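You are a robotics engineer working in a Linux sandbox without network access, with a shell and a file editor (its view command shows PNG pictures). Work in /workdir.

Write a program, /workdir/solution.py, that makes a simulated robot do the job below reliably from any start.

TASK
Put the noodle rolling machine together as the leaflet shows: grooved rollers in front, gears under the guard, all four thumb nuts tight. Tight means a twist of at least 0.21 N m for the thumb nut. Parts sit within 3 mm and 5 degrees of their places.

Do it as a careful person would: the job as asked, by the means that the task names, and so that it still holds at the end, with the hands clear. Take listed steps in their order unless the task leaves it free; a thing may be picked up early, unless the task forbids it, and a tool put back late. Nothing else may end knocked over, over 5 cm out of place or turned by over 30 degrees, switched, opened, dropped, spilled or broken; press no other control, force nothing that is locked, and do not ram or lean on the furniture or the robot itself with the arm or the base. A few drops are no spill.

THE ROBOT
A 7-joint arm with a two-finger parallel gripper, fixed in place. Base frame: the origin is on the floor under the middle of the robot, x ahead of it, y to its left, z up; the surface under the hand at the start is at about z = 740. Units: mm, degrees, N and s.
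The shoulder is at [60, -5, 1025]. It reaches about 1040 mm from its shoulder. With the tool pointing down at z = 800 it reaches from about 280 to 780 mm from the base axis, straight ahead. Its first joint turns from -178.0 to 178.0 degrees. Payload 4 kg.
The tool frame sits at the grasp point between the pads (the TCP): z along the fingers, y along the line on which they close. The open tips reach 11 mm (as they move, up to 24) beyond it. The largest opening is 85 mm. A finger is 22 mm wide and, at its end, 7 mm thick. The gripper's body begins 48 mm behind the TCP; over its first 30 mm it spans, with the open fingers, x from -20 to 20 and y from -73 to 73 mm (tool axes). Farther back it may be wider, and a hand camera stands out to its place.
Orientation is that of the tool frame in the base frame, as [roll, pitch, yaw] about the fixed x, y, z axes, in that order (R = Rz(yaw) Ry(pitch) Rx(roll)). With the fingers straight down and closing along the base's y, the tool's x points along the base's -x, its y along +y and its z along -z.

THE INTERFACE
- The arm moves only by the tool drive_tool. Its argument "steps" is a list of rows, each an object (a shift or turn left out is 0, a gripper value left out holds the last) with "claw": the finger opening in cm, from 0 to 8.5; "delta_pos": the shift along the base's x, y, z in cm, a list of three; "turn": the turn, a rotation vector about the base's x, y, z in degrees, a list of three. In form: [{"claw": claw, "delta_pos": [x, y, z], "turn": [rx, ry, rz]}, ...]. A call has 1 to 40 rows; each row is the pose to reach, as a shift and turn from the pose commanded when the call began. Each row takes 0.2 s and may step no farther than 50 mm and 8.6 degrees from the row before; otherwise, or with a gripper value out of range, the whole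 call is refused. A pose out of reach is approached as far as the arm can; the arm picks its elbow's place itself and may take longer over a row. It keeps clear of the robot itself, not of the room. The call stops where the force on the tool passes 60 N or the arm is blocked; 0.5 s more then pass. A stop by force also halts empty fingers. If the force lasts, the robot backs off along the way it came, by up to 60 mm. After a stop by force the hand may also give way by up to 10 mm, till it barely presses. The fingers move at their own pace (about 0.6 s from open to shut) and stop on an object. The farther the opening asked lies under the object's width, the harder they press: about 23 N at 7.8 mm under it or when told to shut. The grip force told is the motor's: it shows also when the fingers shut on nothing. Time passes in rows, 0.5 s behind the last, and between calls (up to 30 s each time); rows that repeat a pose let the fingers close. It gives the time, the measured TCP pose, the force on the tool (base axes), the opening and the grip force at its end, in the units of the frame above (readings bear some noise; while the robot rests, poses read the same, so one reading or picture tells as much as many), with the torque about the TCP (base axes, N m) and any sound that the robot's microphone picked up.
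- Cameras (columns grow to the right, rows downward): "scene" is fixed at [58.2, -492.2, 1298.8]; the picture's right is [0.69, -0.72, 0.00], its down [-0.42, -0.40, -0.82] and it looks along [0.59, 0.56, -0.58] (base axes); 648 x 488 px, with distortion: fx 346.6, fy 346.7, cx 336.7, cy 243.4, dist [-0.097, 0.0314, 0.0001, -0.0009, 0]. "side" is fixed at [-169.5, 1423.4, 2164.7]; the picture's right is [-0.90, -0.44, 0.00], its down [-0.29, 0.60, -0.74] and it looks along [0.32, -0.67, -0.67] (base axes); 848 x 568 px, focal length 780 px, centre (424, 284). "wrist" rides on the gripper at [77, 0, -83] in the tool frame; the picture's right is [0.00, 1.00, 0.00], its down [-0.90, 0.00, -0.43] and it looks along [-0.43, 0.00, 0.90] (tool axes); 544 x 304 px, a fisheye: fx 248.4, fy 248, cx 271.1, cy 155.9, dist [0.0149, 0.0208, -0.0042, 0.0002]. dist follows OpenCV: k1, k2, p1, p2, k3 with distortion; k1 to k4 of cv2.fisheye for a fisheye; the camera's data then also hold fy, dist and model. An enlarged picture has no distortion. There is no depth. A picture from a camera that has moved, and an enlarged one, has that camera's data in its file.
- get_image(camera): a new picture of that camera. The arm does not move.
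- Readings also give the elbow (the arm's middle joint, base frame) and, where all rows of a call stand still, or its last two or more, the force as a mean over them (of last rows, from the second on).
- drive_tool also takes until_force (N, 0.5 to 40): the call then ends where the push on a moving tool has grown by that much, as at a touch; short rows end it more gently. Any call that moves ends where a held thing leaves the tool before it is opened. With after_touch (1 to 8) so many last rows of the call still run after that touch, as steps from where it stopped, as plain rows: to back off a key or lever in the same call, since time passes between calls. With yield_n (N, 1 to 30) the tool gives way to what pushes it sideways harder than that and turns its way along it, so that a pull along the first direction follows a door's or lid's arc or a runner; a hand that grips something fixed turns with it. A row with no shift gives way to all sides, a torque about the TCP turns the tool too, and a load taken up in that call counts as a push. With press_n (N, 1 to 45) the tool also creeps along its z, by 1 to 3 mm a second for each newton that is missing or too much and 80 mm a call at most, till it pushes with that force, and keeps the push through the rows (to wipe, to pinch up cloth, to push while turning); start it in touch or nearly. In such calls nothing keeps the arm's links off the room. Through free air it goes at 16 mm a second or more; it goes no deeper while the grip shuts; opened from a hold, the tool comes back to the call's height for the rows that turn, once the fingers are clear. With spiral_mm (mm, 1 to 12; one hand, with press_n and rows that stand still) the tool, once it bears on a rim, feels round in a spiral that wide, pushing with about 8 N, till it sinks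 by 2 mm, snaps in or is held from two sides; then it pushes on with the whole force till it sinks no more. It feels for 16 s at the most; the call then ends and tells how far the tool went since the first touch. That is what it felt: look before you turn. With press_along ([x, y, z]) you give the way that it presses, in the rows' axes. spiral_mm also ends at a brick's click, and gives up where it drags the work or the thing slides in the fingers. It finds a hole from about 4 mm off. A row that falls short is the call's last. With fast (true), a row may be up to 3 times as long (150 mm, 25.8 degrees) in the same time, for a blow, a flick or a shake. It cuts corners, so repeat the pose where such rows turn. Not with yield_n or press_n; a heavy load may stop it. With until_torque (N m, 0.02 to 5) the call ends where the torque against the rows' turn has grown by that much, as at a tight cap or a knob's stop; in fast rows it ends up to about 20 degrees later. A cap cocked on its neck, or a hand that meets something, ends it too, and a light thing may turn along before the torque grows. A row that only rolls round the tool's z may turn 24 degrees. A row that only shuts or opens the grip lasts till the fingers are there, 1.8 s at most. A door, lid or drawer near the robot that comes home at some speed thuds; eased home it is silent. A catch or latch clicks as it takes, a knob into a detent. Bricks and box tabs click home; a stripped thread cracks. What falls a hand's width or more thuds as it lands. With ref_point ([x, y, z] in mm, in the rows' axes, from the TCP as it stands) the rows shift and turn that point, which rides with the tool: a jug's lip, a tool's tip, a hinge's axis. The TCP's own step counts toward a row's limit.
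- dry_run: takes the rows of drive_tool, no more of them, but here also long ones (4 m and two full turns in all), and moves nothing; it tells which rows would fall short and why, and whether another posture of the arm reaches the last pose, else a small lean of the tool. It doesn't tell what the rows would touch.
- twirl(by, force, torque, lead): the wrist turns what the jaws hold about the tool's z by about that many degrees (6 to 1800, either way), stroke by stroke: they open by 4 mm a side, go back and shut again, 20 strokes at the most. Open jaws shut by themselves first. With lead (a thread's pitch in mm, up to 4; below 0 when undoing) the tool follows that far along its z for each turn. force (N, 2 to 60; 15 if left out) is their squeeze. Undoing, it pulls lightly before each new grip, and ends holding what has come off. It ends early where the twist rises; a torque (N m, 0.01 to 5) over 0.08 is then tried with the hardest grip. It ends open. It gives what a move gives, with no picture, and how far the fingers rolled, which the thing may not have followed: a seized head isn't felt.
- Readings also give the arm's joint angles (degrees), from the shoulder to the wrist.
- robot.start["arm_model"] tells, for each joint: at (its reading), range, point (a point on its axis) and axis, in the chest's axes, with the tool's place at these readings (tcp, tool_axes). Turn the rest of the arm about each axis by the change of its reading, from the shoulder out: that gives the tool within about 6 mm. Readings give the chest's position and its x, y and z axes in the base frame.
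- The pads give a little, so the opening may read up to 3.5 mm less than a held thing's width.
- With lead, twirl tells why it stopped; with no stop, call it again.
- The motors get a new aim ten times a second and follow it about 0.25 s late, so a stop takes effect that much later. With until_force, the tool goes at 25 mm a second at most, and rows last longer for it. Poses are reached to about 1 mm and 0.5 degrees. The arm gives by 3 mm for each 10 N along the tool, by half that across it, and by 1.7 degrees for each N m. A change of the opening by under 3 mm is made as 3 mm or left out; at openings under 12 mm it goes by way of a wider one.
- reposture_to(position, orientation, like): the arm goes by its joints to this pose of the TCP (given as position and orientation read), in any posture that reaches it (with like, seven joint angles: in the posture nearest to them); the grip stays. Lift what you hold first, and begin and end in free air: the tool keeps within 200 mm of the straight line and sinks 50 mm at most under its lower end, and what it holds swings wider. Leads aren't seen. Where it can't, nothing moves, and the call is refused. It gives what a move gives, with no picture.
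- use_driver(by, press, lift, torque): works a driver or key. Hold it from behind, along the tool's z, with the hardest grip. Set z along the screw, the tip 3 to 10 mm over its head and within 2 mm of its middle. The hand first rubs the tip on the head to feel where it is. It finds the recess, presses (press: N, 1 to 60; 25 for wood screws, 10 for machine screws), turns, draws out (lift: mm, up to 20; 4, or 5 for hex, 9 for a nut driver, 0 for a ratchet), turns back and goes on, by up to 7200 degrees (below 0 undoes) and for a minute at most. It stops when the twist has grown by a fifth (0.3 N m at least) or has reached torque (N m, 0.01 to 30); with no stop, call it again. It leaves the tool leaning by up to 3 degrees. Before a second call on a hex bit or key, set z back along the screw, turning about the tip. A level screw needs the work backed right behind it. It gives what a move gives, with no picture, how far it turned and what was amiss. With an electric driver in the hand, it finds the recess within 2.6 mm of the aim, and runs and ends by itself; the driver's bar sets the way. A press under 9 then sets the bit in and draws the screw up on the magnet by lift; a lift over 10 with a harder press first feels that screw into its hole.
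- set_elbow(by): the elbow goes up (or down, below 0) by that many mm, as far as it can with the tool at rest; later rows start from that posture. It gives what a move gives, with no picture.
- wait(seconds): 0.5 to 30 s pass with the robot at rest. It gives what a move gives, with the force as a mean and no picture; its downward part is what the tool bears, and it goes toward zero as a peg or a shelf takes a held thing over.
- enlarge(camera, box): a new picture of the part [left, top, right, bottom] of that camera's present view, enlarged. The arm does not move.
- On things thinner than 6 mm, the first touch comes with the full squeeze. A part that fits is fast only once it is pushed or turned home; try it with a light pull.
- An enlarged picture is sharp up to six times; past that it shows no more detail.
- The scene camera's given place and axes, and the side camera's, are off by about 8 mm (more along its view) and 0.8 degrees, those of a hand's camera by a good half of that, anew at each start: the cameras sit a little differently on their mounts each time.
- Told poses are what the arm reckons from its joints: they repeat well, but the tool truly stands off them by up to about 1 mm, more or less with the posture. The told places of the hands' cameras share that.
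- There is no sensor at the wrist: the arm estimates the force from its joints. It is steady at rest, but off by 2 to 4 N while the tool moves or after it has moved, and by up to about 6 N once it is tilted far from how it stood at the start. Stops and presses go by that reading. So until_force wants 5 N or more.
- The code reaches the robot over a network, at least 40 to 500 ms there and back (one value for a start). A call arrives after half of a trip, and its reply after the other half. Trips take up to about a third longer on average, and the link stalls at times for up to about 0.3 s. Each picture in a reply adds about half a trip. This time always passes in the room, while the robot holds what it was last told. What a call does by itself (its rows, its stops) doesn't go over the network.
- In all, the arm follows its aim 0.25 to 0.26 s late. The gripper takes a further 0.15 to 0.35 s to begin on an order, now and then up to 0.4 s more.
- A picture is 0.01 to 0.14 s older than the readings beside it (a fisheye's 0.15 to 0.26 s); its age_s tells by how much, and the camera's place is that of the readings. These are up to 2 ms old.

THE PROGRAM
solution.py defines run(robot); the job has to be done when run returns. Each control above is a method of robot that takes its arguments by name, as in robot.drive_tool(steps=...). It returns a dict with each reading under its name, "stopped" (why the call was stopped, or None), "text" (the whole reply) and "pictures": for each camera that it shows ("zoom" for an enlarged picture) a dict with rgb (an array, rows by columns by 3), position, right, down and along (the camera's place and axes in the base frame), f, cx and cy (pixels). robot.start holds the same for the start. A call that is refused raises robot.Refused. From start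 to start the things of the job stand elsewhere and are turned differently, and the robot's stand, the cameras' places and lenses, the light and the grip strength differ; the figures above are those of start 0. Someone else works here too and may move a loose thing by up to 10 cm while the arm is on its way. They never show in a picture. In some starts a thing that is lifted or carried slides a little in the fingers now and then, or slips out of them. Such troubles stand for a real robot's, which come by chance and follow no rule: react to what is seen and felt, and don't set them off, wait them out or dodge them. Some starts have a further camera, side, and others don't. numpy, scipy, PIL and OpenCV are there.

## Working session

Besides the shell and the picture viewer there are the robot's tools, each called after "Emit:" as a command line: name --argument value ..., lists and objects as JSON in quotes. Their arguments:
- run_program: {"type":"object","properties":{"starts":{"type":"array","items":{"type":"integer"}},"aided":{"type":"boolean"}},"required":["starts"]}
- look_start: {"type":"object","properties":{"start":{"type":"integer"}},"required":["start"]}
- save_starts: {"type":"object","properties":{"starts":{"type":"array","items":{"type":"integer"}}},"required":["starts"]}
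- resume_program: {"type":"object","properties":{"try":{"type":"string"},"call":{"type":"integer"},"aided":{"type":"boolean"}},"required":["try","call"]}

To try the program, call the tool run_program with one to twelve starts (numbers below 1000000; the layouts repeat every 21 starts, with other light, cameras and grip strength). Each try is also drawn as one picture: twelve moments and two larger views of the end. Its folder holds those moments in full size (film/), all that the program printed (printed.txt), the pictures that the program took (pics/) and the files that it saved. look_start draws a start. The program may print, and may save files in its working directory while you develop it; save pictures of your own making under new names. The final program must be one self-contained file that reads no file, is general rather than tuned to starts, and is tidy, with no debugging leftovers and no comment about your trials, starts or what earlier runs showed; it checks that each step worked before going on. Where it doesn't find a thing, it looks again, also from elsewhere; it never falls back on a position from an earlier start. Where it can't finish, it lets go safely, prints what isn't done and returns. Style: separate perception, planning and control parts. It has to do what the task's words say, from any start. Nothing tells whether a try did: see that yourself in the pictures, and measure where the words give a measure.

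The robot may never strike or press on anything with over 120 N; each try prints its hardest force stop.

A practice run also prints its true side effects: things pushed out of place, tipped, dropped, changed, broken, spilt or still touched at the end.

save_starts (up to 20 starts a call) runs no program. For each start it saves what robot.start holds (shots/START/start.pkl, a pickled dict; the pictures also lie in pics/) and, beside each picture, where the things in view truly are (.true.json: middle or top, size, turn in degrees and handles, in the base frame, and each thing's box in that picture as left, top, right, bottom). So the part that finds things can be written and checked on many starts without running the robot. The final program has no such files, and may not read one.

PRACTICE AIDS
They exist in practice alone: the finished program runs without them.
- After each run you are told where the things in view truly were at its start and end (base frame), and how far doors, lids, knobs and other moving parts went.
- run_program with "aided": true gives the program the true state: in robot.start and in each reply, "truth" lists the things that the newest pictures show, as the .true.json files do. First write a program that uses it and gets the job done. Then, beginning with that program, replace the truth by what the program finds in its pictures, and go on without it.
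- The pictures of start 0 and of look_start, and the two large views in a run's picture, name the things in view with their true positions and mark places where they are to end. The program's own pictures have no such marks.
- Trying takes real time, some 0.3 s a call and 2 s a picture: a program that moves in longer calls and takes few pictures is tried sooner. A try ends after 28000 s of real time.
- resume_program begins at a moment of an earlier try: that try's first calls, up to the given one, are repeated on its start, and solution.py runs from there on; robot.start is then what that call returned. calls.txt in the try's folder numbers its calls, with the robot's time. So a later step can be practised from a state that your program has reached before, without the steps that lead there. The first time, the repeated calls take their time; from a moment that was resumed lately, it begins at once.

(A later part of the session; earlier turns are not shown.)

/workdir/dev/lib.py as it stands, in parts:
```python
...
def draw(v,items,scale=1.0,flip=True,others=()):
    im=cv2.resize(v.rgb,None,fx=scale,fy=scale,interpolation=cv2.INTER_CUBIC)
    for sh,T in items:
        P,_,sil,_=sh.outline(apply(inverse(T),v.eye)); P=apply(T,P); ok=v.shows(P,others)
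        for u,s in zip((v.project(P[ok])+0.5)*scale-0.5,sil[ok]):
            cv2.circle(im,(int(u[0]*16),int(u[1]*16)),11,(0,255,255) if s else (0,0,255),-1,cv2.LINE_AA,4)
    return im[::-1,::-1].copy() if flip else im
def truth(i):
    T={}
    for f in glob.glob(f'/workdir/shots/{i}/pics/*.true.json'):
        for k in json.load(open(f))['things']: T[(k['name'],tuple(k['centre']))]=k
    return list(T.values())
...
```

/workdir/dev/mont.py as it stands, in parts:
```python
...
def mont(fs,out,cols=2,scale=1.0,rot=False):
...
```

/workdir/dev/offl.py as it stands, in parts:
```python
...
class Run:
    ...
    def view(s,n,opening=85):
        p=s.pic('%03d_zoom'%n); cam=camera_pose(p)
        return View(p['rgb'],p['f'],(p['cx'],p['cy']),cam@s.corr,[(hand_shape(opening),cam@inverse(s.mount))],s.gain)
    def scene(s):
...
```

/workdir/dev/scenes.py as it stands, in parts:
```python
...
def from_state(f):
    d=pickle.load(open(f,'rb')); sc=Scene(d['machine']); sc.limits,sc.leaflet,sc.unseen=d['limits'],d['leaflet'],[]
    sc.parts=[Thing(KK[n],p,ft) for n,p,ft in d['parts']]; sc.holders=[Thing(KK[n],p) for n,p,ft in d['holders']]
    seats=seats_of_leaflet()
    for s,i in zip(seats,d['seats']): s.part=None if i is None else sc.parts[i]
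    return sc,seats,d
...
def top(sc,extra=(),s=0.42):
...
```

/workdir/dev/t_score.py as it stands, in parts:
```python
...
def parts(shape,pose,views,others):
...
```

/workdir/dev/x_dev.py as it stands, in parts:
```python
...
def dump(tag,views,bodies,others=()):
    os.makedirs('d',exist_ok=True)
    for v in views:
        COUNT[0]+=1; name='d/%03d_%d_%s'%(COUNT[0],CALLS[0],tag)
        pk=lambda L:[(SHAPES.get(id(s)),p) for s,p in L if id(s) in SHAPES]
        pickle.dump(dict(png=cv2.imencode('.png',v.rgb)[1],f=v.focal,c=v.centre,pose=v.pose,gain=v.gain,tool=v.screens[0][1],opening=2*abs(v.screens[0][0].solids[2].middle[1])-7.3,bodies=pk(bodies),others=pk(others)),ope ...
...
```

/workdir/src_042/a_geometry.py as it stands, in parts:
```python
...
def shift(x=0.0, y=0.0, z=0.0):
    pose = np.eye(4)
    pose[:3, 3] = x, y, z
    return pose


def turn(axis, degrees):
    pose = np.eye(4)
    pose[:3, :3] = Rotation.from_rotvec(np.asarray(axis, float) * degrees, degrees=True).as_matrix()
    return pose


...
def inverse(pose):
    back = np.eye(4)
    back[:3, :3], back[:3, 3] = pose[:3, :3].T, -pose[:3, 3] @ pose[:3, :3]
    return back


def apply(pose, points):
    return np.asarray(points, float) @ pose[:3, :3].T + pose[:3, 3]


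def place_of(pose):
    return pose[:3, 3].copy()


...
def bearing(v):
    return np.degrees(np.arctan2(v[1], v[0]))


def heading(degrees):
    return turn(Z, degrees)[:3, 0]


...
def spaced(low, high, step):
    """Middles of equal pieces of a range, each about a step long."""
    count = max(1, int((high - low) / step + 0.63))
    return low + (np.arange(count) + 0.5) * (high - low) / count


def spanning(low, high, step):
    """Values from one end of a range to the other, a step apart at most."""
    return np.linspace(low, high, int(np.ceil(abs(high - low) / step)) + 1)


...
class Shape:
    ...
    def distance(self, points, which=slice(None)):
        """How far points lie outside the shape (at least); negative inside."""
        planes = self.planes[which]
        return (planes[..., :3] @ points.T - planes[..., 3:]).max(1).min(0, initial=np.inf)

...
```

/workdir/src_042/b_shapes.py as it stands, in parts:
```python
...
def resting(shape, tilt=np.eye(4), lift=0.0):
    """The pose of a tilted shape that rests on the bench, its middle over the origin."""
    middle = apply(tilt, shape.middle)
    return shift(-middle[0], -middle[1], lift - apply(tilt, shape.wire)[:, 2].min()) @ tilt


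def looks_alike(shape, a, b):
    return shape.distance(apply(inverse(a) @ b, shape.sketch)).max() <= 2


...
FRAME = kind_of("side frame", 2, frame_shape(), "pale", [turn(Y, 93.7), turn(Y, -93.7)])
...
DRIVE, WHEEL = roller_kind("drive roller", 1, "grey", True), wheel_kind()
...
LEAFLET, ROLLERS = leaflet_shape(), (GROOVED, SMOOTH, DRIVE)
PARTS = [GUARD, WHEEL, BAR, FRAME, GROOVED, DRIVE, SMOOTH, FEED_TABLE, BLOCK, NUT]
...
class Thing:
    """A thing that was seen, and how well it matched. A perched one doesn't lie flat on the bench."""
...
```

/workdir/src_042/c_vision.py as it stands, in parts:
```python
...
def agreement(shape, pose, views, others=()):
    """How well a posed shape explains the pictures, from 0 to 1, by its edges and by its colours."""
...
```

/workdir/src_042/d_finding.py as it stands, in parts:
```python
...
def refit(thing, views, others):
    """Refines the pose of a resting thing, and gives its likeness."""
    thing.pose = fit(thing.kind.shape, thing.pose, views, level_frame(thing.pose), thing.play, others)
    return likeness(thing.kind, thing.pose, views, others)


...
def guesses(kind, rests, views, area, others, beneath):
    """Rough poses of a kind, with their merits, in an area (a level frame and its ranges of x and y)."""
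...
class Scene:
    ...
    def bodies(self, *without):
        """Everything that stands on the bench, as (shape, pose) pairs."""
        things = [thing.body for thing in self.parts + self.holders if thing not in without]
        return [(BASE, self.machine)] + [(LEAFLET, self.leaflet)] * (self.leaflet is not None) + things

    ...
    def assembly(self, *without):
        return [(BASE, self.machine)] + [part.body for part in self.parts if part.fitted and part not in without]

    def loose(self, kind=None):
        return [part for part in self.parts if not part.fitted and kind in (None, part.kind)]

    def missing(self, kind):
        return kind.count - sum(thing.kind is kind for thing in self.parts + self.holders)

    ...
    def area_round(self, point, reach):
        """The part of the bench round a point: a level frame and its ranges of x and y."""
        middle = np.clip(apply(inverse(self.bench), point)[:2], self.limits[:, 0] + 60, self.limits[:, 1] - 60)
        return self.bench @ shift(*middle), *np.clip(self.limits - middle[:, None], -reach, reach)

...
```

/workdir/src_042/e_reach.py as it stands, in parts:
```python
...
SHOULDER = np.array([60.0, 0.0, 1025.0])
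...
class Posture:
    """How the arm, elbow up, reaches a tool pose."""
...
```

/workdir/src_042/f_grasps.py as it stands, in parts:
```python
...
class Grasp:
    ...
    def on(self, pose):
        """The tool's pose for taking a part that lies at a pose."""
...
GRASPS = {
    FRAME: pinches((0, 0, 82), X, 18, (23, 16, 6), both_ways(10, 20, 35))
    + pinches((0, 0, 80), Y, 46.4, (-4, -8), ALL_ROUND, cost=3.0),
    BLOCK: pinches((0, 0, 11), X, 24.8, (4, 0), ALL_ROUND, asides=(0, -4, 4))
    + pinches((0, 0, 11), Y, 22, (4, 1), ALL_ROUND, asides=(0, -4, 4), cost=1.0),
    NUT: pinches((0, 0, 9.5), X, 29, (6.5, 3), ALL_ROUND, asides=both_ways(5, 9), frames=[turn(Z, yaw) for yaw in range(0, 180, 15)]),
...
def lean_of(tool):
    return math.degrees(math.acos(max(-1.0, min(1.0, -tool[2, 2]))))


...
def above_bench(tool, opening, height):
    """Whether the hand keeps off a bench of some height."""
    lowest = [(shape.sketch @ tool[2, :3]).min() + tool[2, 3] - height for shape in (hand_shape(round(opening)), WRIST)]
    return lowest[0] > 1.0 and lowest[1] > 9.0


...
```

```bash
cd /workdir; cat src/e_reach.py; cat dev/lib.py dev/scenes.py dev/show2.py | head -80
```

```text
# ======================================================================================
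# Planning: reach, paths and viewpoints
# ======================================================================================

SHOULDER = np.array([60.0, 0.0, 1025.0])
UPPER_ARM, FOREARM, WRIST_TO_TCP = 420.8, 314.4, 309.5
OUTWARD = frame((0, 0, 0), X, -Y, -Z)


def corner_angle(a, b, opposite):
    return math.acos(max(-1.0, min(1.0, (a * a + b * b - opposite ** 2) / (2 * a * b))))


class Posture:
    """How the arm, elbow up, reaches a tool pose."""

    def __init__(self, tool):
        self.wrist = place_of(tool) - WRIST_TO_TCP * tool[:3, 2]
        offset = self.wrist - SHOULDER
        self.stretch, self.radius = math.hypot(*offset), math.hypot(*offset[:2])
        azimuth, slope = math.atan2(offset[1], offset[0]), math.atan2(self.radius, offset[2])
        upper = slope - corner_angle(UPPER_ARM, self.stretch, FOREARM)
        fore = slope + corner_angle(FOREARM, self.stretch, UPPER_ARM)
        out = np.array([math.cos(azimuth), math.sin(azimuth), 0.0])
        self.elbow = SHOULDER + UPPER_ARM * (math.sin(upper) * out + math.cos(upper) * Z)
        local = np.array([math.cos(fore) * out - math.sin(fore) * Z, (-out[1], out[0], 0.0),
                          math.sin(fore) * out + math.cos(fore) * Z]) @ tool[:3, :3]
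        self.joints = np.degrees([azimuth, upper, 0.0, fore - upper, -math.atan2(local[1, 2], local[0, 2]),
                                  math.acos(min(local[2, 2], 1.0)), math.atan2(local[2, 1], local[2, 0])])

    def wrist_strain(self):
        """0 for an easy pose, 1 where the wrist is nearly straight or swung far round."""
        return max(0.0, (35 - self.joints[5]) / 20, (abs(self.joints[4]) - 70) / 55)

    def strain(self):
        """0 for an easy pose, 1 at the limit of a joint or of the reach."""
        limits = [(self.stretch, 660, 722), (self.radius, 230, 150), (self.stretch, 330, 265),
                  (self.joints[5], 100, 114), (abs(self.joints[6]), 120, 165), (self.joints[1], 14, 4)]
        return max(self.wrist_strain(), *((value - easy) / (limit - easy) for value, easy, limit in limits))

    def links(self):
        """Points on the middle lines of the upper arm and the forearm."""
        return np.vstack([np.linspace(self.elbow, end, 6) for end in (self.wrist, (self.elbow + SHOULDER) / 2)])


def stance_of(tool, roll=None):
    """A pose as its offset from the shoulder, two leans, and a twist that is unwound as the last joint is."""
    offset = place_of(tool) - SHOULDER
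    local = turn(Z, -bearing(offset)) @ tool
    lean = unit(np.cross(local[:3, 2], Z)) * angle_between(-Z, local[:3, 2])
    roll = Posture(tool).joints[6] if roll is None else roll
    spin = roll + wrap(bearing((turn(lean, -1.0) @ local)[:3, 0]) - roll)
    return np.r_[offset, lean[:2], spin]


def pose_of(stance):
    return (shift(*SHOULDER + stance[:3]) @ turn(Z, bearing(stance)) @ turn([*stance[3:5], 0], 1.0)
            @ turn(Z, stance[5]) @ OUTWARD)


def home_pose(tool, lean=0.0):
    """A pose high in free air, in the direction of a given one; the tool may lean outward about the wrist."""
    home = pose_of(np.r_[400 * heading(np.clip(bearing(stance_of(tool)), -45, 45)) + 95 * Z, 0, 0, 0])
    return home @ shift(z=-WRIST_TO_TCP) @ turn(Y, lean) @ shift(z=WRIST_TO_TCP)


def stances_through(corners):
    """Stances on the straight ways between some, about a finger's width apart."""
    legs = [corners[:1]]
    for a, b in zip(corners, corners[1:]):
        turning = np.linalg.norm((b - a)[3:5]) + abs(b[5] + bearing(b) - a[5] - bearing(a))
        legs.append(np.linspace(a, b, int(np.ceil(max(np.linalg.norm((b - a)[:3]), 3 * turning) / 22)) + 1)[1:])
    return np.vstack(legs)


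def routes(first, last):
    """Ways from one stance to another: low and then up, or up, across and down; some pass with the tool upright."""
    def placed(stance, height, radius=np.inf):
        scale = min(1.0, radius / np.hypot(*stance[:2]))
        return np.r_[scale * stance[:2], max(height, stance[2]), stance[3:]]

    back = (first - last)[:2]
    for lift, short, side in itertools.product((0, 30, 70), (130, 200, 280), (0, -45, 45)):
        if np.linalg.norm(back) > short and last[2] > first[2] + lift:
            below = np.r_[last[:2] + short * heading(bearing(back) + side)[:2], first[2] + lift, last[3:]]
            yield [first, placed(first, below[2]), below, placed(below, last[2]), last]
    for lift, radius in itertools.product((-300, -40, 0, 40, 90, 150, 230, 320), (1000, 650, 520, 400)):
        height = max(first[2], last[2]) + lift
        a, b = placed(first, height, radius), placed(last, height, radius)
        middle = (a + b) / 2
        middle[:2] = unit(middle[:2]) * (np.hypot(*a[:2]) + np.hypot(*b[:2])) / 2
        upright = placed(middle, height, 560) * [1, 1, 1, 0, 0, 1]
        for step, via in itertools.product((30, 1000), ([], [middle], [upright])):
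            up, down = (placed(end, min(height, end[2] + step)) for end in (first, last))
            yield [first, up, a, *via, b, down, last]


def open_room(poses, cloud, obstacles, enough):
    """The least room, roughly, that a cloud of points in the tool frame and the arm keep over the poses."""
    points = np.vstack([apply(pose, cloud) for pose in poses])
    links = np.vstack([Posture(pose).links() for pose in poses])
    for shape, there in obstacles:
        enough = shape.nearest(apply(inverse(there), points), enough)
        if shape is not ROBOT_STAND[0]:
            enough = shape.nearest(apply(inverse(there), links), enough + 55) - 55
    return enough


def hand_cloud(opening):
    return np.vstack([hand_shape(round(opening)).sketch, WRIST.sketch])


def within_reach(tool, longest, most):
    """The pose, leaned about the TCP by so many degrees at most if its wrist is too far from the shoulder."""
    posture, place = Posture(tool), place_of(tool)
    if posture.stretch <= longest or not most:
        return tool
    lever = np.cross(posture.wrist - place, unit(SHOULDER - posture.wrist))
    lean = np.degrees(1.1 * (posture.stretch - longest) / max(np.linalg.norm(lever), 1.0))
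    return moved(turn(unit(lever), min(lean, most)) @ moved(tool, -place), place)


def way_out(tool, direction, cloud, obstacles, least=0.0):
    """The pose after a straight retreat into free air; at the end of the reach, the tool leans a little to get on."""
    best, stretch = tool, Posture(tool).stretch
    for distance in np.arange(10, 200, 10):
        pose = within_reach(moved(tool, distance * direction), max(720, stretch - 1), distance / 12)
        if not min(252, stretch) <= Posture(pose).stretch <= max(724, stretch):
            break
        best = pose
        if distance >= least and open_room([pose], cloud, obstacles, 24.0) >= 24.0:
            break
    return best


def plan_path(start, roll, goal, cloud, obstacles, risk, lean):
    """The cheapest route that keeps clear of the obstacles, and if it can, of the wrist's dead point.

    The risk adds to the cost of a route's points. The tool may lean by so many more degrees to reach them.
    """
    ends = [Posture(start), Posture(goal)]
    wanted = min(open_room([pose], cloud, obstacles, 30.0) for pose in (start, goal)) - 2
    shortest, longest = min(250, ends[0].stretch - 14), max(722, *(end.stretch + 1 for end in ends))
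    steepest, hardest = min(4, ends[0].joints[1] - 1), max(1.15, *(end.wrist_strain() + 0.05 for end in ends))
    ways = [stances_through(corners) for corners in routes(stance_of(start, roll), stance_of(goal))]
    costs = [len(way) + np.abs(np.diff(way[:, :3], axis=0)).sum() / 1000 + risk(SHOULDER + way[:, :3]).sum() for way in ways]
    best = (min(wanted - 3, 8), None)
    for k in np.unique(np.round(costs, 3), return_index=True)[1]:
        poses = [start] + [within_reach(pose_of(stance), longest - 2, lean) for stance in ways[k][1:-1]] + [goal]
        postures = [Posture(pose) for pose in poses]
        smooth = max(posture.wrist_strain() for posture in postures) < hardest
        if (all(shortest < posture.stretch < longest and posture.joints[1] > steepest for posture in postures)
                and (smooth or best[0] < wanted) and open_room(poses[::5], cloud, obstacles, 30.0) >= best[0]):
            room = min(open_room(poses, cloud, obstacles, 30.0), wanted)
            if room == wanted and smooth:
                return poses
            best = max(best, (room, poses), key=lambda item: item[0])
    return best[1]


def viewpoint(mount, point, distance, side, slant, aim):
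    """The tool pose whose camera looks at a point from a side (a bearing), slanted from the vertical.

    The line of sight makes the angle aim with the fingers.
    """
    tool = turn(Z, side) @ turn(Y, slant - aim) @ OUTWARD
    eye = point + distance * (turn(Z, side) @ turn(Y, slant))[:3, 2]
    return moved(tool, eye - apply(tool, place_of(mount)))


def best_viewpoint(mount, point, options, cloud, obstacles):
    """The cheapest reachable and clear one of (cost, distance, side, slant, aim)."""
    tools = [(cost, viewpoint(mount, point, *option)) for cost, *option in options]
    rated = [(cost + Posture(tool).strain(), tool) for cost, tool in tools if Posture(tool).strain() < 0.95]
    for _, tool in sorted(rated, key=lambda item: item[0]):
        if open_room([tool], cloud, obstacles, 25.0) >= 25.0:
            return tool
    return None
import glob,pickle,sys,time,json,os
import numpy as np
sys.path.insert(0,'/workdir/dev')
for f in sorted(glob.glob('/workdir/src/[a-y]_*.py')): exec(compile(open(f).read(),f,'exec'))
from mont import mont
np.set_printoptions(precision=2,suppress=True,linewidth=160)
def draw(v,items,scale=1.0,flip=True,others=()):
    im=cv2.resize(v.rgb,None,fx=scale,fy=scale,interpolation=cv2.INTER_CUBIC)
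    for sh,T in items:
        P,_,sil,_=sh.outline(apply(inverse(T),v.eye)); P=apply(T,P); ok=v.shows(P,others)
        for u,s in zip((v.project(P[ok])+0.5)*scale-0.5,sil[ok]):
            cv2.circle(im,(int(u[0]*16),int(u[1]*16)),11,(0,255,255) if s else (0,0,255),-1,cv2.LINE_AA,4)
    return im[::-1,::-1].copy() if flip else im
def truth(i):
    T={}
    for f in glob.glob(f'/workdir/shots/{i}/pics/*.true.json'):
        for k in json.load(open(f))['things']: T[(k['name'],tuple(k['centre']))]=k
    return list(T.values())
def fixed_view(p):
    K=np.array([[p['f'],0,p['cx']],[0,p['f'],p['cy']],[0,0,1]])
    rgb=cv2.undistort(p['rgb'],K,np.array(p['dist'])) if 'dist' in p else p['rgb']
    return View(rgb,p['f'],(p['cx'],p['cy']),frame(p['position'],p['right'],p['down'],p['along']))
def ortho(v,T,xr,yr,z,s=1.0):
    A,B=np.meshgrid(np.arange(yr[1],yr[0],-1/s),np.arange(xr[1],xr[0],-1/s))
    m=v.project(apply(T,np.stack([B,A,np.full_like(A,z)],-1))).astype(np.float32)
    return cv2.remap(v.rgb,m,None,cv2.INTER_LINEAR)
def load_survey(path):
    d=pickle.load(open(path,'rb'))
    d['views']=[View(rgb,f,c,pose,[(hand_shape(85),tool)],d['gain']) for rgb,f,c,pose,tool in d['views']]
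    return d
SH={'side frame':frame_shape(),'clamp bar':bar_shape(),'bearing block':block_shape(),'thumb nut':nut_shape(),'grooved roller':roller_shape('brass'),'smooth roller':roller_shape('grey'),'drive roller':roller_shape('grey',True),'gear guard':guard_shape(),'feed table':feed_table_shape(),'hand wheel':wheel_shape()}
def truth_poses(i):
    out=[]
    for k in truth(i):
        sh=SH[k['name']]; out.append((k['name'],shift(*k['centre'])@turn(Z,k['yaw'])@shift(*-sh.middle)))
    return out
def surveys():
    out={}
    for f in sorted(glob.glob('/workdir/runs/*/survey.pkl')): out[int(f.split('start')[1].split('/')[0])]=f
    return out
BYNAME={k.name:k.shape for k in PARTS+[RACK,STAND]}; BYNAME.update(base=BASE,leaflet=LEAFLET)
def load_dump(f):
    d=pickle.load(open(f,'rb')); v=View(cv2.imdecode(d['png'],1),d['f'],d['c'],d['pose'],[(hand_shape(round(d['opening'])),d['tool'])],d['gain'])
    return v,[(BYNAME[n],p) for n,p in d['bodies']],[(BYNAME[n],p) for n,p in d['others']]
def note(*a): pass
def dump(*a): pass
from lib import *
KK={k.name:k for k in PARTS+[RACK,STAND]}
def from_state(f):
    d=pickle.load(open(f,'rb')); sc=Scene(d['machine']); sc.limits,sc.leaflet,sc.unseen=d['limits'],d['leaflet'],[]
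    sc.parts=[Thing(KK[n],p,ft) for n,p,ft in d['parts']]; sc.holders=[Thing(KK[n],p) for n,p,ft in d['holders']]
    seats=seats_of_leaflet()
    for s,i in zip(seats,d['seats']): s.part=None if i is None else sc.parts[i]
    return sc,seats,d
def scene_of(i):
    fs=[f for f in glob.glob(f'/workdir/runs/*_start*/s/*.pkl') if int(f.split('_start')[1].split('/')[0])%21==i and 20<int(os.path.basename(f)[:-4])<48]
    if fs: return from_state(sorted(fs)[-1])[0]
    if os.path.exists(f'found{i}.pkl'):
        d=pickle.load(open(f'found{i}.pkl','rb')); sc=Scene(level_frame(d['M'])); sc.limits=np.array([d['xr'],d['yr']]); sc.leaflet=d['leaflet']; sc.unseen=[]
        for n,T in d['things']: (sc.holders if KK[n] in(RACK,STAND) else sc.parts).append(Thing(KK[n],T))
        return sc
def top(sc,extra=(),s=0.42):
    im=np.full((int(900*s),int(1400*s),3),255,np.uint8); B=inverse(sc.bench)
    px=lambda P:(np.stack([700-apply(B,P)[:,1],500-apply(B,P)[:,0]],1)*s).astype(np.int32)
    for sh,T,c in [(a,b,(0,0,0)) for a,b in sc.bodies()]+[(a,b,(255,0,0)) for a,b in extra]:
        for so in (sh.solids[:1] if sh is LEAFLET else sh.solids): cv2.polylines(im,[cv2.convexHull(px(apply(T,so.wire(10))))],True,c,1)
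    (x0,x1),(y0,y1)=sc.limits; cv2.polylines(im,[px(apply(sc.bench,[(x0,y0,0),(x0,y1,0),(x1,y1,0),(x1,y0,0)]))],True,(0,150,0),1)
    c=px(SHOULDER[None])[0]
    for r in(720,900): cv2.circle(im,tuple(map(int,c)),int(r*s),(0,0,255),1)
    return im
if __name__=='__main__':
    ims=[]
    for i in range(21):
        sc=scene_of(i)
        if sc is None: print(i,'none'); continue
        w=sc.loose(WHEEL)[0]; print(i,len(sc.parts),'wheel bench xy',apply(inverse(sc.bench),place_of(w.pose)),'axis',w.pose[:3,0],'z',w.pose[:3,2],'rel az %.0f'%wrap(bearing(w.pose[:3,0])-bearing(w.middle-SHOULDER)),sc.limits.ravel())
        if i in (0,1,2,7,9,14,17,19,6):
            im=top(sc); cv2.putText(im,str(i),(5,20),0,0.7,(255,0,0),2); ims.append(im)
    mont(ims,'/workdir/pics/a.png',3)
from lib import *
```

```bash
cd /workdir; tail -25 runs/039_start40/log.txt | cut -c1-220; ls runs/039_start40/s | sort -n | tail -4; cd dev; python - <<'EOF'
from scenes import *
for i in range(21):
    for k in truth(i):
        if k['name']=='hand wheel': c=np.array(k['centre']); print(i,c,k['yaw'],'dist %.0f'%np.linalg.norm(c-SHOULDER),'horiz %.0f'%np.linalg.norm((c-SHOULDER)[:2]), k.get('size'))
EOF
```

```text
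[579]   aimed [ 0.04  0.22  0.01  0.18 -0.08 -0.05]
[584]     push left 6.6 off [ 0.92 -0.35 -6.61] F [ 0.5 -1.8 -0.2] row 6: force
[590]     push left 6.7 off [ 0.52 -1.85 -6.55] F [-1.3 -2.6 -0.8] row 5: force
[592]     push left 6.8 off [ 1.72 -1.26 -6.71] F [-1.6 -2.7 -1.7] row 5: force
[600]     push left 7.1 off [-1.18  0.8  -7.24] F [ 2.7 -1.8 -1.1] row 5: force
[601] SETBACK the gear guard doesn't go in
[604]   hold 0.99 [-1.55  0.43  3.12  1.35  2.77 -0.16] width 18.9 F [-1.3 -2.4 -1.5]
[605]   machine [-0.4   0.11 -1.14 -0.01 -0.01 -0.05]
[610]   aimed [ 0.81 -0.05  0.08  0.01 -0.11  0.11]
[616]     push left 0.2 off [-0.13 -0.26 -0.18] F [ 0.8 -1.3 -0.9] None
[624]     push left -0.9 off [0.62 0.03 0.87] F [ 0.7  2.4 -0.7] None
[626]   eased [-15.22   0.4   90.64] [ 3.1 -2.6 -1.5] None
[629]   inspect 0.99 [-0.63  0.46 -0.06 -0.01 -0.01 -0.15]
[629] Traceback (most recent call last):
  File "solution.py", line 2501, in run
    save_state(job); job.fill(seat)
                     ~~~~~~~~^^^^^^
  File "solution.py", line 2372, in fill
    self.advance(seat)
    ~~~~~~~~~~~~^^^^^^
  File "solution.py", line 2358, in advance
    raise Impasse(f"no way is found to fetch the {seat.name}")
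<run_path>.Impasse: no way is found to fetch the hand wheel

[634] TRUTH n=16 bias [ 0.4  1.  -0.5] [('hand wheel', [966.0, 426.0, 782.0])]
458.pkl
530.pkl
566.pkl
629.pkl
0 [852. 386. 782.] -55.0 dist 914 horiz 881 [50.0, 84.0, 84.0]
1 [854. 369. 782.] -72.0 dist 909 horiz 876 [50.0, 84.0, 84.0]
2 [767. 453. 754.] -86.0 dist 882 horiz 840 [50.0, 84.0, 84.0]
3 [395. 291. 782.] 4.0 dist 506 horiz 444 [50.0, 84.0, 84.0]
4 [420. 611. 782.] -126.0 dist 750 horiz 709 [50.0, 84.0, 84.0]
5 [ 809. -127.  786.] -127.0 dist 796 horiz 760 [50.0, 84.0, 84.0]
6 [ 766. -219.  786.] -135.0 dist 777 horiz 739 [50.0, 84.0, 84.0]
7 [345. 816. 782.] -157.0 dist 898 horiz 864 [50.0, 84.0, 84.0]
8 [277. 630. 782.] 47.0 dist 709 horiz 666 [50.0, 84.0, 84.0]
9 [475. 815. 782.] -65.0 dist 946 horiz 915 [50.0, 84.0, 84.0]
10 [261. 652. 782.] 57.0 dist 724 horiz 682 [50.0, 84.0, 84.0]
11 [710. 147. 782.] -71.0 dist 709 horiz 666 [50.0, 84.0, 84.0]
12 [666. 430. 786.] -101.0 dist 781 horiz 743 [50.0, 84.0, 84.0]
13 [781. 373. 782.] -176.0 dist 847 horiz 812 [50.0, 84.0, 84.0]
14 [752. 213. 754.] 160.0 dist 773 horiz 724 [50.0, 84.0, 84.0]
15 [250. 560. 782.] 139.0 dist 639 horiz 591 [50.0, 84.0, 84.0]
16 [325. 487. 782.] 131.0 dist 605 horiz 554 [50.0, 84.0, 84.0]
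17 [196. 784. 782.] 164.0 dist 832 horiz 796 [50.0, 84.0, 84.0]
18 [623. 333. 782.] 162.0 dist 698 horiz 654 [50.0, 84.0, 84.0]
19 [966. 426. 782.] -121.0 dist 1030 horiz 1001 [50.0, 84.0, 84.0]
```

Emit:
look_start --start 19

```text
time_s: 0.0
position: [461.7, 287.6, 1094.9]
orientation: [179.9, 0.0, 179.9]
force: [0.0, 0.0, 0.0]
torque: [0.0, 0.0, 0.0]
gripper_width: 85.2
gripper_force: 0.1
joint angles: [29.7, 25.7, -10.0, 64.8, 4.3, 89.8, 141.2]
elbow: [219.9, 85.2, 1404.1]
chest position: [0.0, 0.0, 1024.9]
chest axes: [[1.0, 0.0, 0.0], [0.0, 1.0, 0.0], [0.0, 0.0, 1.0]]
pictures: runs/044_start19/pics/000_scene.png, runs/044_start19/pics/000_wrist.png, runs/044_start19/pics/000_side.png
```

View /workdir/runs/044_start19/pics/000_side.png

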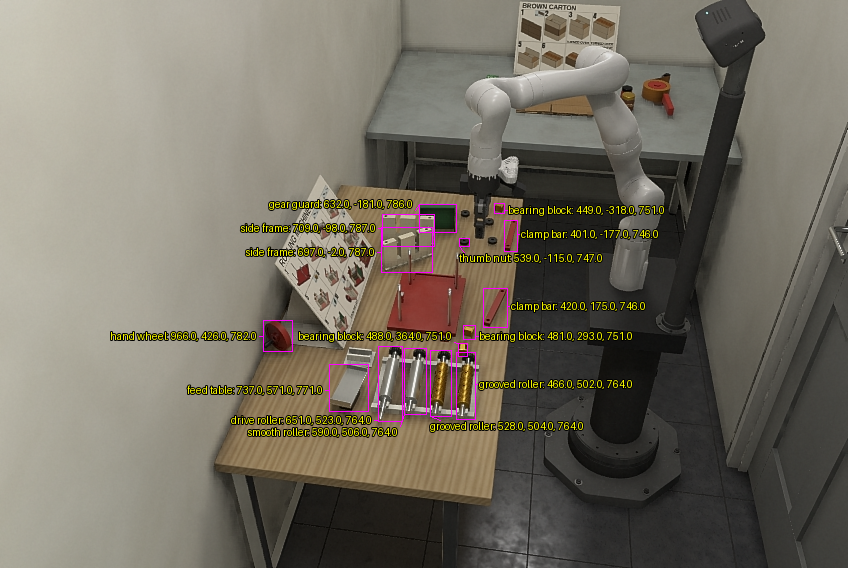

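```bash
cd /workdir/dev; cat > t_19.py <<'EOF'
from scenes import *
sc,seats,d=from_state('/workdir/runs/039_start40/s/629.pkl')
w=sc.loose(WHEEL)[0]; print(w.pose, sc.limits, sc.machine[:3,3], bearing(sc.machine[:3,0])); print(apply(inverse(sc.bench),place_of(w.pose)))
print('hub dist',np.linalg.norm(place_of(w.pose)-SHOULDER), 'handle',apply(w.pose,(-22,0,26)))
mont([top(sc,s=0.7)],'/workdir/pics/a.png',1)
r=[]
for g in GRASPS[WHEEL]:
    t=g.on(w.pose); p=Posture(t)
    if above_bench(t,g.width,740): r.append((p.stretch,lean_of(t),g.width,p.joints))
for x in sorted(r,key=lambda x:x[0])[:8]: print(x)
s=pickle.load(open('/workdir/shots/19/start.pkl','rb')); print(s['arm_model'])
EOF
OMP_NUM_THREADS=1 python t_19.py
```

```text
[[ -0.45  -0.58   0.68 956.28]
 [ -0.89   0.3   -0.33 417.36]
 [ -0.01  -0.76  -0.66 780.97]
 [  0.     0.     0.     1.  ]] [[-225  390]
 [-595  595]] [599.47 199.   754.54] -0.03791581936728045
[356.67 218.59  40.43]
hub dist 1018.3599148781434 handle [983.77 428.38 764.16]
(678.4181914086947, 74.12926161896435, 24, array([  24.66,   83.28,    0.  ,   45.84, -175.62,   23.31,   65.69]))
(678.4181914086947, 74.12926161896435, 24, array([  24.66,   83.28,    0.  ,   45.84, -175.62,   23.31, -114.31]))
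(689.0706502400213, 65.5745131817783, 24, array([  20.95,   81.83,    0.  ,   41.26, -131.48,   12.45, -167.5 ]))
(689.0706502400213, 65.5745131817783, 24, array([  20.95,   81.83,    0.  ,   41.26, -131.48,   12.45,   12.5 ]))
(689.1192841349144, 65.5745131817783, 24, array([  21.74,   81.36,    0.  ,   41.24, -132.31,   11.63, -167.1 ]))
(689.1192841349144, 65.5745131817783, 24, array([  21.74,   81.36,    0.  ,   41.24, -132.31,   11.63,   12.9 ]))
(689.3434662858768, 65.5745131817783, 24, array([  22.53,   80.93,    0.  ,   41.14, -133.05,   10.77,   13.22]))
(689.3434662858768, 65.5745131817783, 24, array([  22.53,   80.93,    0.  ,   41.14, -133.05,   10.77, -166.78]))
{'at': [29.72, 25.69, -9.97, 64.76, 4.27, 89.8, 141.18], 'range': [[-175.0, 175.0], [-126.0, 126.0], [-175.0, 175.0], [2.0, 145.0], [-175.0, 175.0], [-117.0, 117.0], [-175.0, 175.0]], 'point': [[60.0, 0.0, -128.4], [62.7, -4.7, 0.0], [145.0, 35.0, 189.6], [220.3, 85.2, 379.6], [378.9, 220.6, 379.7], [461.4, 287.0, 379.5], [461.4, 287.3, 212.1]], 'axis': [[0.0, 0.0, 1.0], [-0.4958, 0.8684, 0.0], [-0.3765, -0.2149, -0.9012], [-0.6238, 0.778, 0.0751], [-0.7801, -0.6257, 0.002], [-0.6257, 0.7801, 0.0006], [-0.0009, -0.0014, 1.0]], 'slides': [False, False, False, False, False, False, False], 'tcp': [461.6, 287.6, 70.0], 'tool_axes': [[-1.0, 0.0015, -0.0009], [0.0015, 1.0, 0.0014], [0.0009, 0.0014, -1.0]]}
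```

View /workdir/pics/a.png

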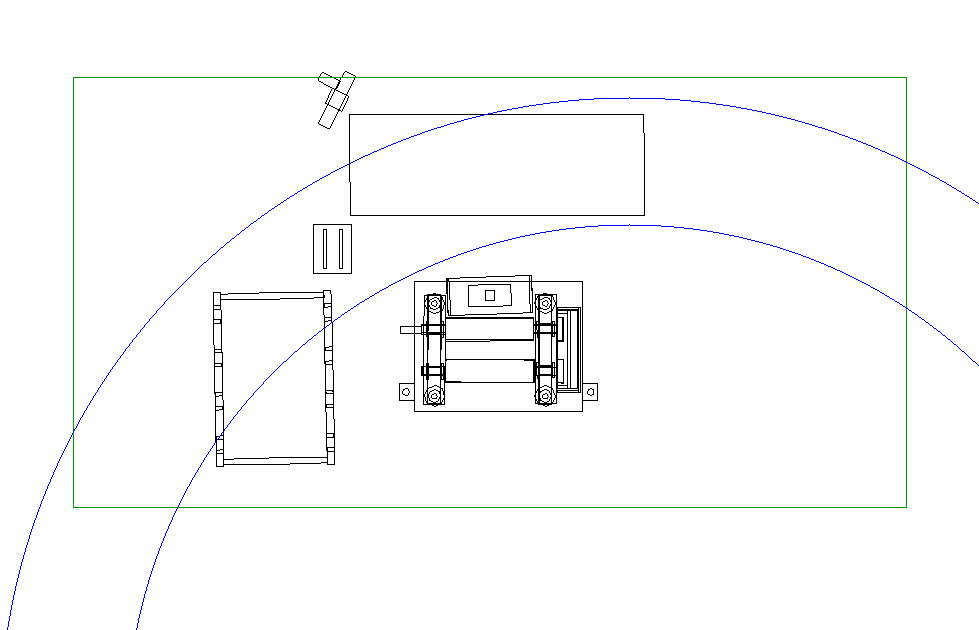

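```bash
cd /workdir/dev; ls; cat x_drop*.py 2>/dev/null | head -50; cat > t_47.py <<'EOF'
from offl import *
R=Run('043_start47'); sc=R.scene()
print([(k.name,sc.missing(k)) for k in PARTS], [(k.name,len(k.leaning)) for k in PARTS])
for p in sc.loose(FRAME): sc.parts.remove(p)
views=[R.view(n,0) for n in (73,79,81,104,106,110,123,125,128)]
out=[]
for c,yaw,tl in (((704,-282,824),-139,[(turn(X,180+a)@turn(Y,b)) for a in (-45,-30,-15,15,30,45) for b in (-10,0,10)]),((707,-331,779),-50,[turn(Y,a) for a in (-60,-45,-30,30,45,60)])):
    best=[]
    for t in tl:
      for dy in (0,90):
        th=Thing(FRAME,shift(*c)@turn(Z,yaw+dy)@t@shift(*-FRAME.shape.middle),perched=True)
        m=refit(th,views[:3],sc.bodies()+out); best.append((m,th))
    m,th=max(best,key=lambda x:x[0]); m=refit(th,views,sc.bodies()+out); print(m,th.pose,th.middle,[round(agreement(FRAME.shape,th.pose,[v],sc.bodies()+out),2) for v in views]); out.append(th.body)
pickle.dump([b[1] for b in out],open('p47.pkl','wb'))
mont([draw(v,out,0.6,flip=False) for v in views],'/workdir/pics/a.png',3)
EOF
OMP_NUM_THREADS=1 timeout 550 python t_47.py
```

```text
b.sh
ba.py
base.py
base_fit.pkl
bases.pkl
build.py
chk.py
e1.py
e10.py
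e11.py
e12.py
e13.py
e14.py
e15.py
e16.py
e17.py
e18.py
e19.py
e2.py
e20.py
e21.py
e22.py
e3.py
e4.py
e5.py
e6.py
e7.py
e8.py
e9.py
ed.py
final_037.py
fit_base.py
fit_parts.py
found0.pkl
found1.pkl
found14.pkl
found17.pkl
found19.pkl
found2.pkl
found4.pkl
found5.pkl
found7.pkl
found8.pkl
lib.py
lint.py
log12.pkl
mont.py
o1.txt
o2.txt
offl.py
rect.py
scenes.py
show.py
show2.py
sumlog.py
t1.py
t2.py
t3.py
t4.py
t5.py
t6.py
t_15.py
t_15b.py
t_19.py
t_36.py
t_36b.py
t_37.py
t_38.py
t_38b.py
t_all.py
t_ax.py
t_base.py
t_c.py
t_d.py
t_det.py
t_dims.py
t_dr.py
t_e.py
t_ft.py
t_ftall.py
t_g.py
t_g2.py
t_h8.py
t_knurl.py
t_lay.py
t_mem.py
t_mount.py
t_nut.py
t_p8.py
t_plan.py
t_rev.py
t_roll.py
t_score.py
t_sv.py
tl.py
x_cfg.py
x_dev.py
x_elbow.py
x_exp.py
x_noise.py
x_run.py
x_survey.py
calib 8 8 [16.76 -3.8  -2.44 -0.31 -1.16 -0.01  2.28 -2.51  6.26 -0.45 -0.13 -0.29] rms 2.01
calib 8 8 [ 0.05  0.04  0.05  0.03 -0.03 -0.03  0.06 -0.19  0.13 -0.04 -0.02  0.03] rms 1.12
[('gear guard', 0), ('hand wheel', 0), ('clamp bar', 0), ('side frame', 0), ('grooved roller', 0), ('drive roller', 0), ('smooth roller', 0), ('feed table', 0), ('bearing block', 0), ('thumb nut', 0)] [('gear guard', 45), ('hand wheel', 61), ('clamp bar', 9), ('side frame', 14), ('grooved roller', 5), ('drive roller', 5), ('smooth roller', 5), ('feed table', 19), ('bearing block', 12), ('thumb nut', 9)]
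0.8495238666637226 [[  -0.76   -0.57    0.31  689.26]
 [  -0.65    0.64   -0.41 -262.64]
 [   0.04   -0.52   -0.86  864.14]
 [   0.      0.      0.      1.  ]] [ 704.   -282.01  823.93] [0.94, 0.81, 0.97, 0.67, 0.83, 0.95, 0.91, 0.81, 0.92]
0.941665055903139 [[   0.36    0.77    0.53  681.59]
 [  -0.43    0.64   -0.64 -301.39]
 [  -0.83    0.      0.56  752.71]
 [   0.      0.      0.      1.  ]] [ 706.68 -331.31  778.87] [0.99, 0.99, 0.97, 0.68, 0.99, 0.98, 0.91, 0.99, 0.96]
```

View /workdir/pics/a.png

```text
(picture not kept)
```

```bash
cd /workdir/dev; cat > t_47b.py <<'EOF'
from offl import *
R=Run('043_start47'); sc=R.scene()
for p in sc.loose(FRAME): sc.parts.remove(p)
true=pickle.load(open('p47.pkl','rb'))
def tumbled(kind,step):
    poses=[]
    for polar in spanning(0,180,step):
        for az in spaced(0,360,step/max(np.sin(np.radians(polar)),0.01)):
            pose=resting(kind.shape,turn(heading(az),polar))
            if not any(looks_alike(kind.shape,old,turn(Z,bearing(old[:3,:3]@np.linalg.solve(pose[:3,:3],X)) )@pose) for old in poses): poses.append(pose)
    return poses
for nums in ((73,75),(79,81)):
    views=[R.view(n,0) for n in nums]
    area=sc.area_round(np.array([680,-290,760.]),170)
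    P=tumbled(FRAME,22.5); print(len(P))
    levels=[(area[0]@shift(z=h),*area[1:]) for h in (3,15)]
    beside=[(LEAFLET,sc.leaflet)]+[p.body for p in sc.loose()]; beneath=sc.assembly()+[h.body for h in sc.holders]
    for nm,bs in (('mask leaflet',beside),('no mask',beside[1:])):
        t=time.time(); g=sorted((x for a in levels for x in guesses(FRAME,P,views,a,bs,beneath)),key=lambda x:-x[0])
        print(nums,nm,len(g),'t %.0f'%(time.time()-t),'top',[round(float(m),2) for m,_ in g[:3]])
        for T in true:
            d=[FRAME.shape.distance(apply(inverse(T)@p,FRAME.shape.sketch)).max() for m,p in g[:3000]]
            print('   ',[(k,round(float(g[k][0]),2),round(d[k])) for k in range(len(d)) if d[k]<22][:6])
EOF
OMP_NUM_THREADS=1 timeout 570 python t_47b.py
```

```text
82
(73, 75) mask leaflet 56394 t 57 top [1.34, 1.3, 1.3]
    [(55, 1.14, 21), (277, 1.01, 18), (338, 0.99, 18), (578, 0.95, 19), (2312, 0.85, 20), (2873, 0.83, 21)]
    []
(73, 75) no mask 86298 t 72 top [1.34, 1.34, 1.3]
    [(101, 1.15, 22), (115, 1.14, 21), (617, 1.03, 20), (762, 1.01, 18), (813, 1.01, 21), (992, 0.99, 18)]
    [(50, 1.2, 19), (110, 1.14, 21), (113, 1.14, 16), (116, 1.14, 21), (241, 1.09, 22), (378, 1.06, 16)]
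82
(79, 81) mask leaflet 69295 t 60 top [1.39, 1.32, 1.31]
    [(4, 1.29, 20), (7, 1.27, 17), (55, 1.14, 17), (101, 1.1, 18), (109, 1.09, 19), (116, 1.08, 21)]
    [(935, 0.95, 16), (1069, 0.94, 19), (1094, 0.94, 18), (1522, 0.92, 18), (1661, 0.91, 21), (1673, 0.91, 20)]
(79, 81) no mask 193251 t 154 top [1.31, 1.31, 1.3]
    [(8, 1.28, 18), (91, 1.2, 18), (115, 1.19, 17), (195, 1.18, 17), (1127, 1.12, 21), (1293, 1.11, 21)]
    [(23, 1.24, 18), (35, 1.22, 17), (117, 1.19, 20), (129, 1.19, 17), (237, 1.17, 18), (256, 1.17, 22)]
```

```bash
cd /workdir/dev; cat > t_slips.py <<'EOF'
import glob,re,os
import numpy as np
for R in sorted(glob.glob('/workdir/runs/0[2-9]*')):
    if not os.path.exists(R+'/log.txt') or not os.path.exists(R+'/q.txt'): continue
    Q={}
    for l in open(R+'/q.txt'):
        m=re.match(r'(\d+) \w+ t=(\S+) \[(.*?)\]',l)
        if m: Q[int(m[1])]=(float(m[2]),np.array(m[3].replace(',',' ').split(),float))
    L=open(R+'/log.txt').read().splitlines(); c0=None; n=0
    for i,l in enumerate(L):
        m=re.match(r'\[(\d+)\]',l)
        if not m: continue
        c=int(m[1])
        if '  closed' in l: c0=c; n+=1
        if 'SETBACK' in l and 'slipped out' in l and c0 in Q and c in Q:
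            f=[x.split('found')[1][:70] for x in L[i+1:i+8] if 'found' in x][:1]
            print(R[14:],l.split('the ')[1][:14],'calls',c-c0,'dt %.1f'%(Q[c][0]-Q[c0][0]),'xy %.0f dz %.0f'%(np.linalg.norm((Q[c][1]-Q[c0][1])[:2]),(Q[c][1]-Q[c0][1])[2]),f)
EOF
python t_slips.py; for r in ../runs/037* ../runs/040* ../runs/043*; do echo -n "$(basename $r):$(grep -c 'slipped out' $r/printed.txt) "; done
```

```text
023_start5 bearing block  calls 1 dt 1.5 xy 0 dz 40 []
023_start5 bearing block  calls 2 dt 3.9 xy 64 dz 146 []
024_start0 drive roller s calls 2 dt 3.1 xy 19 dz 116 [" [('drive roller', array([530.01, 346.32, 756.63]), 0)]"]
024_start0 bearing block  calls 1 dt 1.5 xy 0 dz 30 [" [('bearing block', array([ 376.1 , -400.44,  750.84]), 0)]"]
024_start0 thumb nut slip calls 2 dt 4.6 xy 152 dz 60 [" [('thumb nut', array([ 383.61, -152.62,  747.42]), 0)]"]
024_start4 grooved roller calls 1 dt 1.4 xy 0 dz 50 [" [('grooved roller', array([ 22.37, 598.52, 763.69]), 0)]"]
024_start4 thumb nut slip calls 2 dt 4.1 xy 91 dz 166 [' []']
024_start4 thumb nut slip calls 2 dt 5.9 xy 360 dz 166 [" [('thumb nut', array([494.71, 376.15, 747.64]), 0)]"]
024_start6 clamp bar slip calls 1 dt 1.2 xy 0 dz 41 [" [('clamp bar', array([ 244.16, -422.12,  745.82]), 0)]"]
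026_start0 feed table sli calls 2 dt 3.6 xy 71 dz 112 [' feed table [624.54 420.02 761.9 ] 1 False 0.91']
026_start0 feed table sli calls 1 dt 1.6 xy 0 dz 29 [' feed table [ 415.57 -398.55  770.38] 0 False 0.87']
026_start0 feed table sli calls 2 dt 3.4 xy 1 dz 138 [' feed table [ 407.65 -344.85  761.92] 1 False 0.79']
026_start15 thumb nut slip calls 2 dt 6.1 xy 345 dz 31 [' thumb nut [558.07 310.74 747.9 ] 0 False 0.89']
026_start15 feed table sli calls 2 dt 5.5 xy 198 dz 212 [' feed table [569.1  456.64 762.61] 1 False 0.78']
026_start4 side frame sli calls 2 dt 5.2 xy 264 dz 168 [' side frame [435.68 453.44 770.27] 1 True 0.90']
026_start4 side frame sli calls 1 dt 2.5 xy 1 dz 151 [' side frame [426.48 477.85 804.11] 0 True 0.98']
026_start4 side frame sli calls 1 dt 1.3 xy 36 dz 23 [' side frame [425.51 474.36 803.91] 0 True 0.99']
026_start4 bearing block  calls 1 dt 1.4 xy 1 dz 40 [' bearing block [348.82 210.78 751.19] 0 False 0.95']
026_start4 feed table sli calls 2 dt 4.9 xy 135 dz 52 [' feed table [506.28 256.04 763.86] 0 True 0.77']
026_start7 thumb nut slip calls 1 dt 1.3 xy 44 dz 29 [' thumb nut [344.02 597.29 867.58] 0 True 0.94']
026_start7 thumb nut slip calls 3 dt 5.7 xy 6 dz 65 [' thumb nut [344.24 597.06 867.98] 0 True 0.93']
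026_start7 thumb nut slip calls 3 dt 5.8 xy 5 dz 64 [' thumb nut [344.32 596.85 867.67] 0 True 0.93']
026_start7 thumb nut slip calls 3 dt 5.4 xy 1 dz 41 [' thumb nut [344.77 596.73 868.25] 0 True 0.94']
027_start0 drive roller s calls 1 dt 1.5 xy 0 dz 50 [' drive roller [528.03 347.79 763.56] 0 False m79']
027_start0 bearing block  calls 1 dt 1.3 xy 0 dz 31 [' bearing block [305.72 -80.72 750.82] 0 False m95']
027_start14 clamp bar slip calls 2 dt 3.6 xy 23 dz 100 [' clamp bar [ 548.86 -368.01  745.93] 0 False m85']
027_start14 hand wheel sli calls 2 dt 3.1 xy 0 dz 110 [' hand wheel [441.52 355.09 753.49] 2 False m97']
027_start18 hand wheel sli calls 1 dt 1.0 xy 1 dz 34 [' hand wheel [612.29 350.83 754.95] 2 False m97']
027_start4 bearing block  calls 1 dt 1.6 xy 0 dz 87 [' bearing block [461.34 571.42 750.75] 0 False m86']
027_start6 gear guard sli calls 2 dt 2.9 xy 66 dz 71 [' gear guard [ 446.12 -674.82  753.88] 2 False m92']
032_start1 gear guard sli calls 2 dt 4.6 xy 272 dz 59 [' gear guard [ 507.56 -332.5   786.06] 0 False m95']
033_start15 smooth roller  calls 2 dt 4.0 xy 30 dz 169 [' smooth roller [129.59 670.72 772.2 ] 0 True m87']
033_start15 thumb nut slip calls 1 dt 1.5 xy 0 dz 29 [' thumb nut [566.36 219.5  747.8 ] 0 False m94']
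033_start15 feed table sli calls 2 dt 9.2 xy 674 dz 82 [' feed table [511.71 255.66 770.92] 0 False m85']
033_start26 side frame sli calls 1 dt 1.5 xy 0 dz 50 [' side frame [ 462.44 -417.7   787.6 ] 0 False m84']
033_start26 side frame sli calls 1 dt 1.4 xy 1 dz 39 [' side frame [ 682.99 -291.11  787.42] 0 False m94']
033_start26 gear guard sli calls 2 dt 3.1 xy 107 dz 30 [' gear guard [ 495.86 -459.86  754.71] 2 False m88']
033_start32 smooth roller  calls 2 dt 5.3 xy 288 dz 141 []
033_start33 side frame sli calls 9 dt 17.1 xy 290 dz 114 []
033_start33 bearing block  calls 2 dt 3.4 xy 3 dz 158 [' bearing block [577.53  -6.91 768.1 ] 0 True m73']
033_start33 thumb nut slip calls 2 dt 3.9 xy 96 dz 137 [' thumb nut [355.72  95.08 747.05] 2 False m88']
033_start8 bearing block  calls 1 dt 2.0 xy 0 dz 29 [' bearing block [696.84  92.22 750.95] 0 False m84']
035_start33 thumb nut slip calls 2 dt 7.5 xy 6 dz 76 [' thumb nut [ 456.89 -390.14  754.4 ] 1 False m90']
036_start32 smooth roller  calls 2 dt 5.5 xy 253 dz 181 [' smooth roller [566.89 281.41 820.08] 0 True m87']
039_start31 bearing block  calls 2 dt 5.4 xy 130 dz 167 []
041_start20 thumb nut slip calls 2 dt 3.3 xy 107 dz 68 [' thumb nut [ 396.57 -200.21  747.33] 0 False m97']
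041_start38 smooth roller  calls 1 dt 1.6 xy 1 dz 50 [' smooth roller [115.91 690.98 764.74] 0 False m84']
041_start38 drive roller s calls 1 dt 1.7 xy 0 dz 80 [' drive roller [138.81 746.41 764.78] 0 False m74']
041_start38 hand wheel sli calls 2 dt 3.2 xy 1 dz 117 [' hand wheel [671.99 356.2  765.62] 1 False m90']
037_start20:2 037_start21:0 037_start22:0 037_start24:0 037_start25:0 037_start27:0 037_start28:0 040_start35:1 040_start36:0 040_start37:0 040_start38:1 040_start39:0 040_start42:0 040_start43:0 043_start44:3 043_start45:0 043_start47:1 043_start48:2 043_start50:0 043_start51:0 043_start58:0 
```

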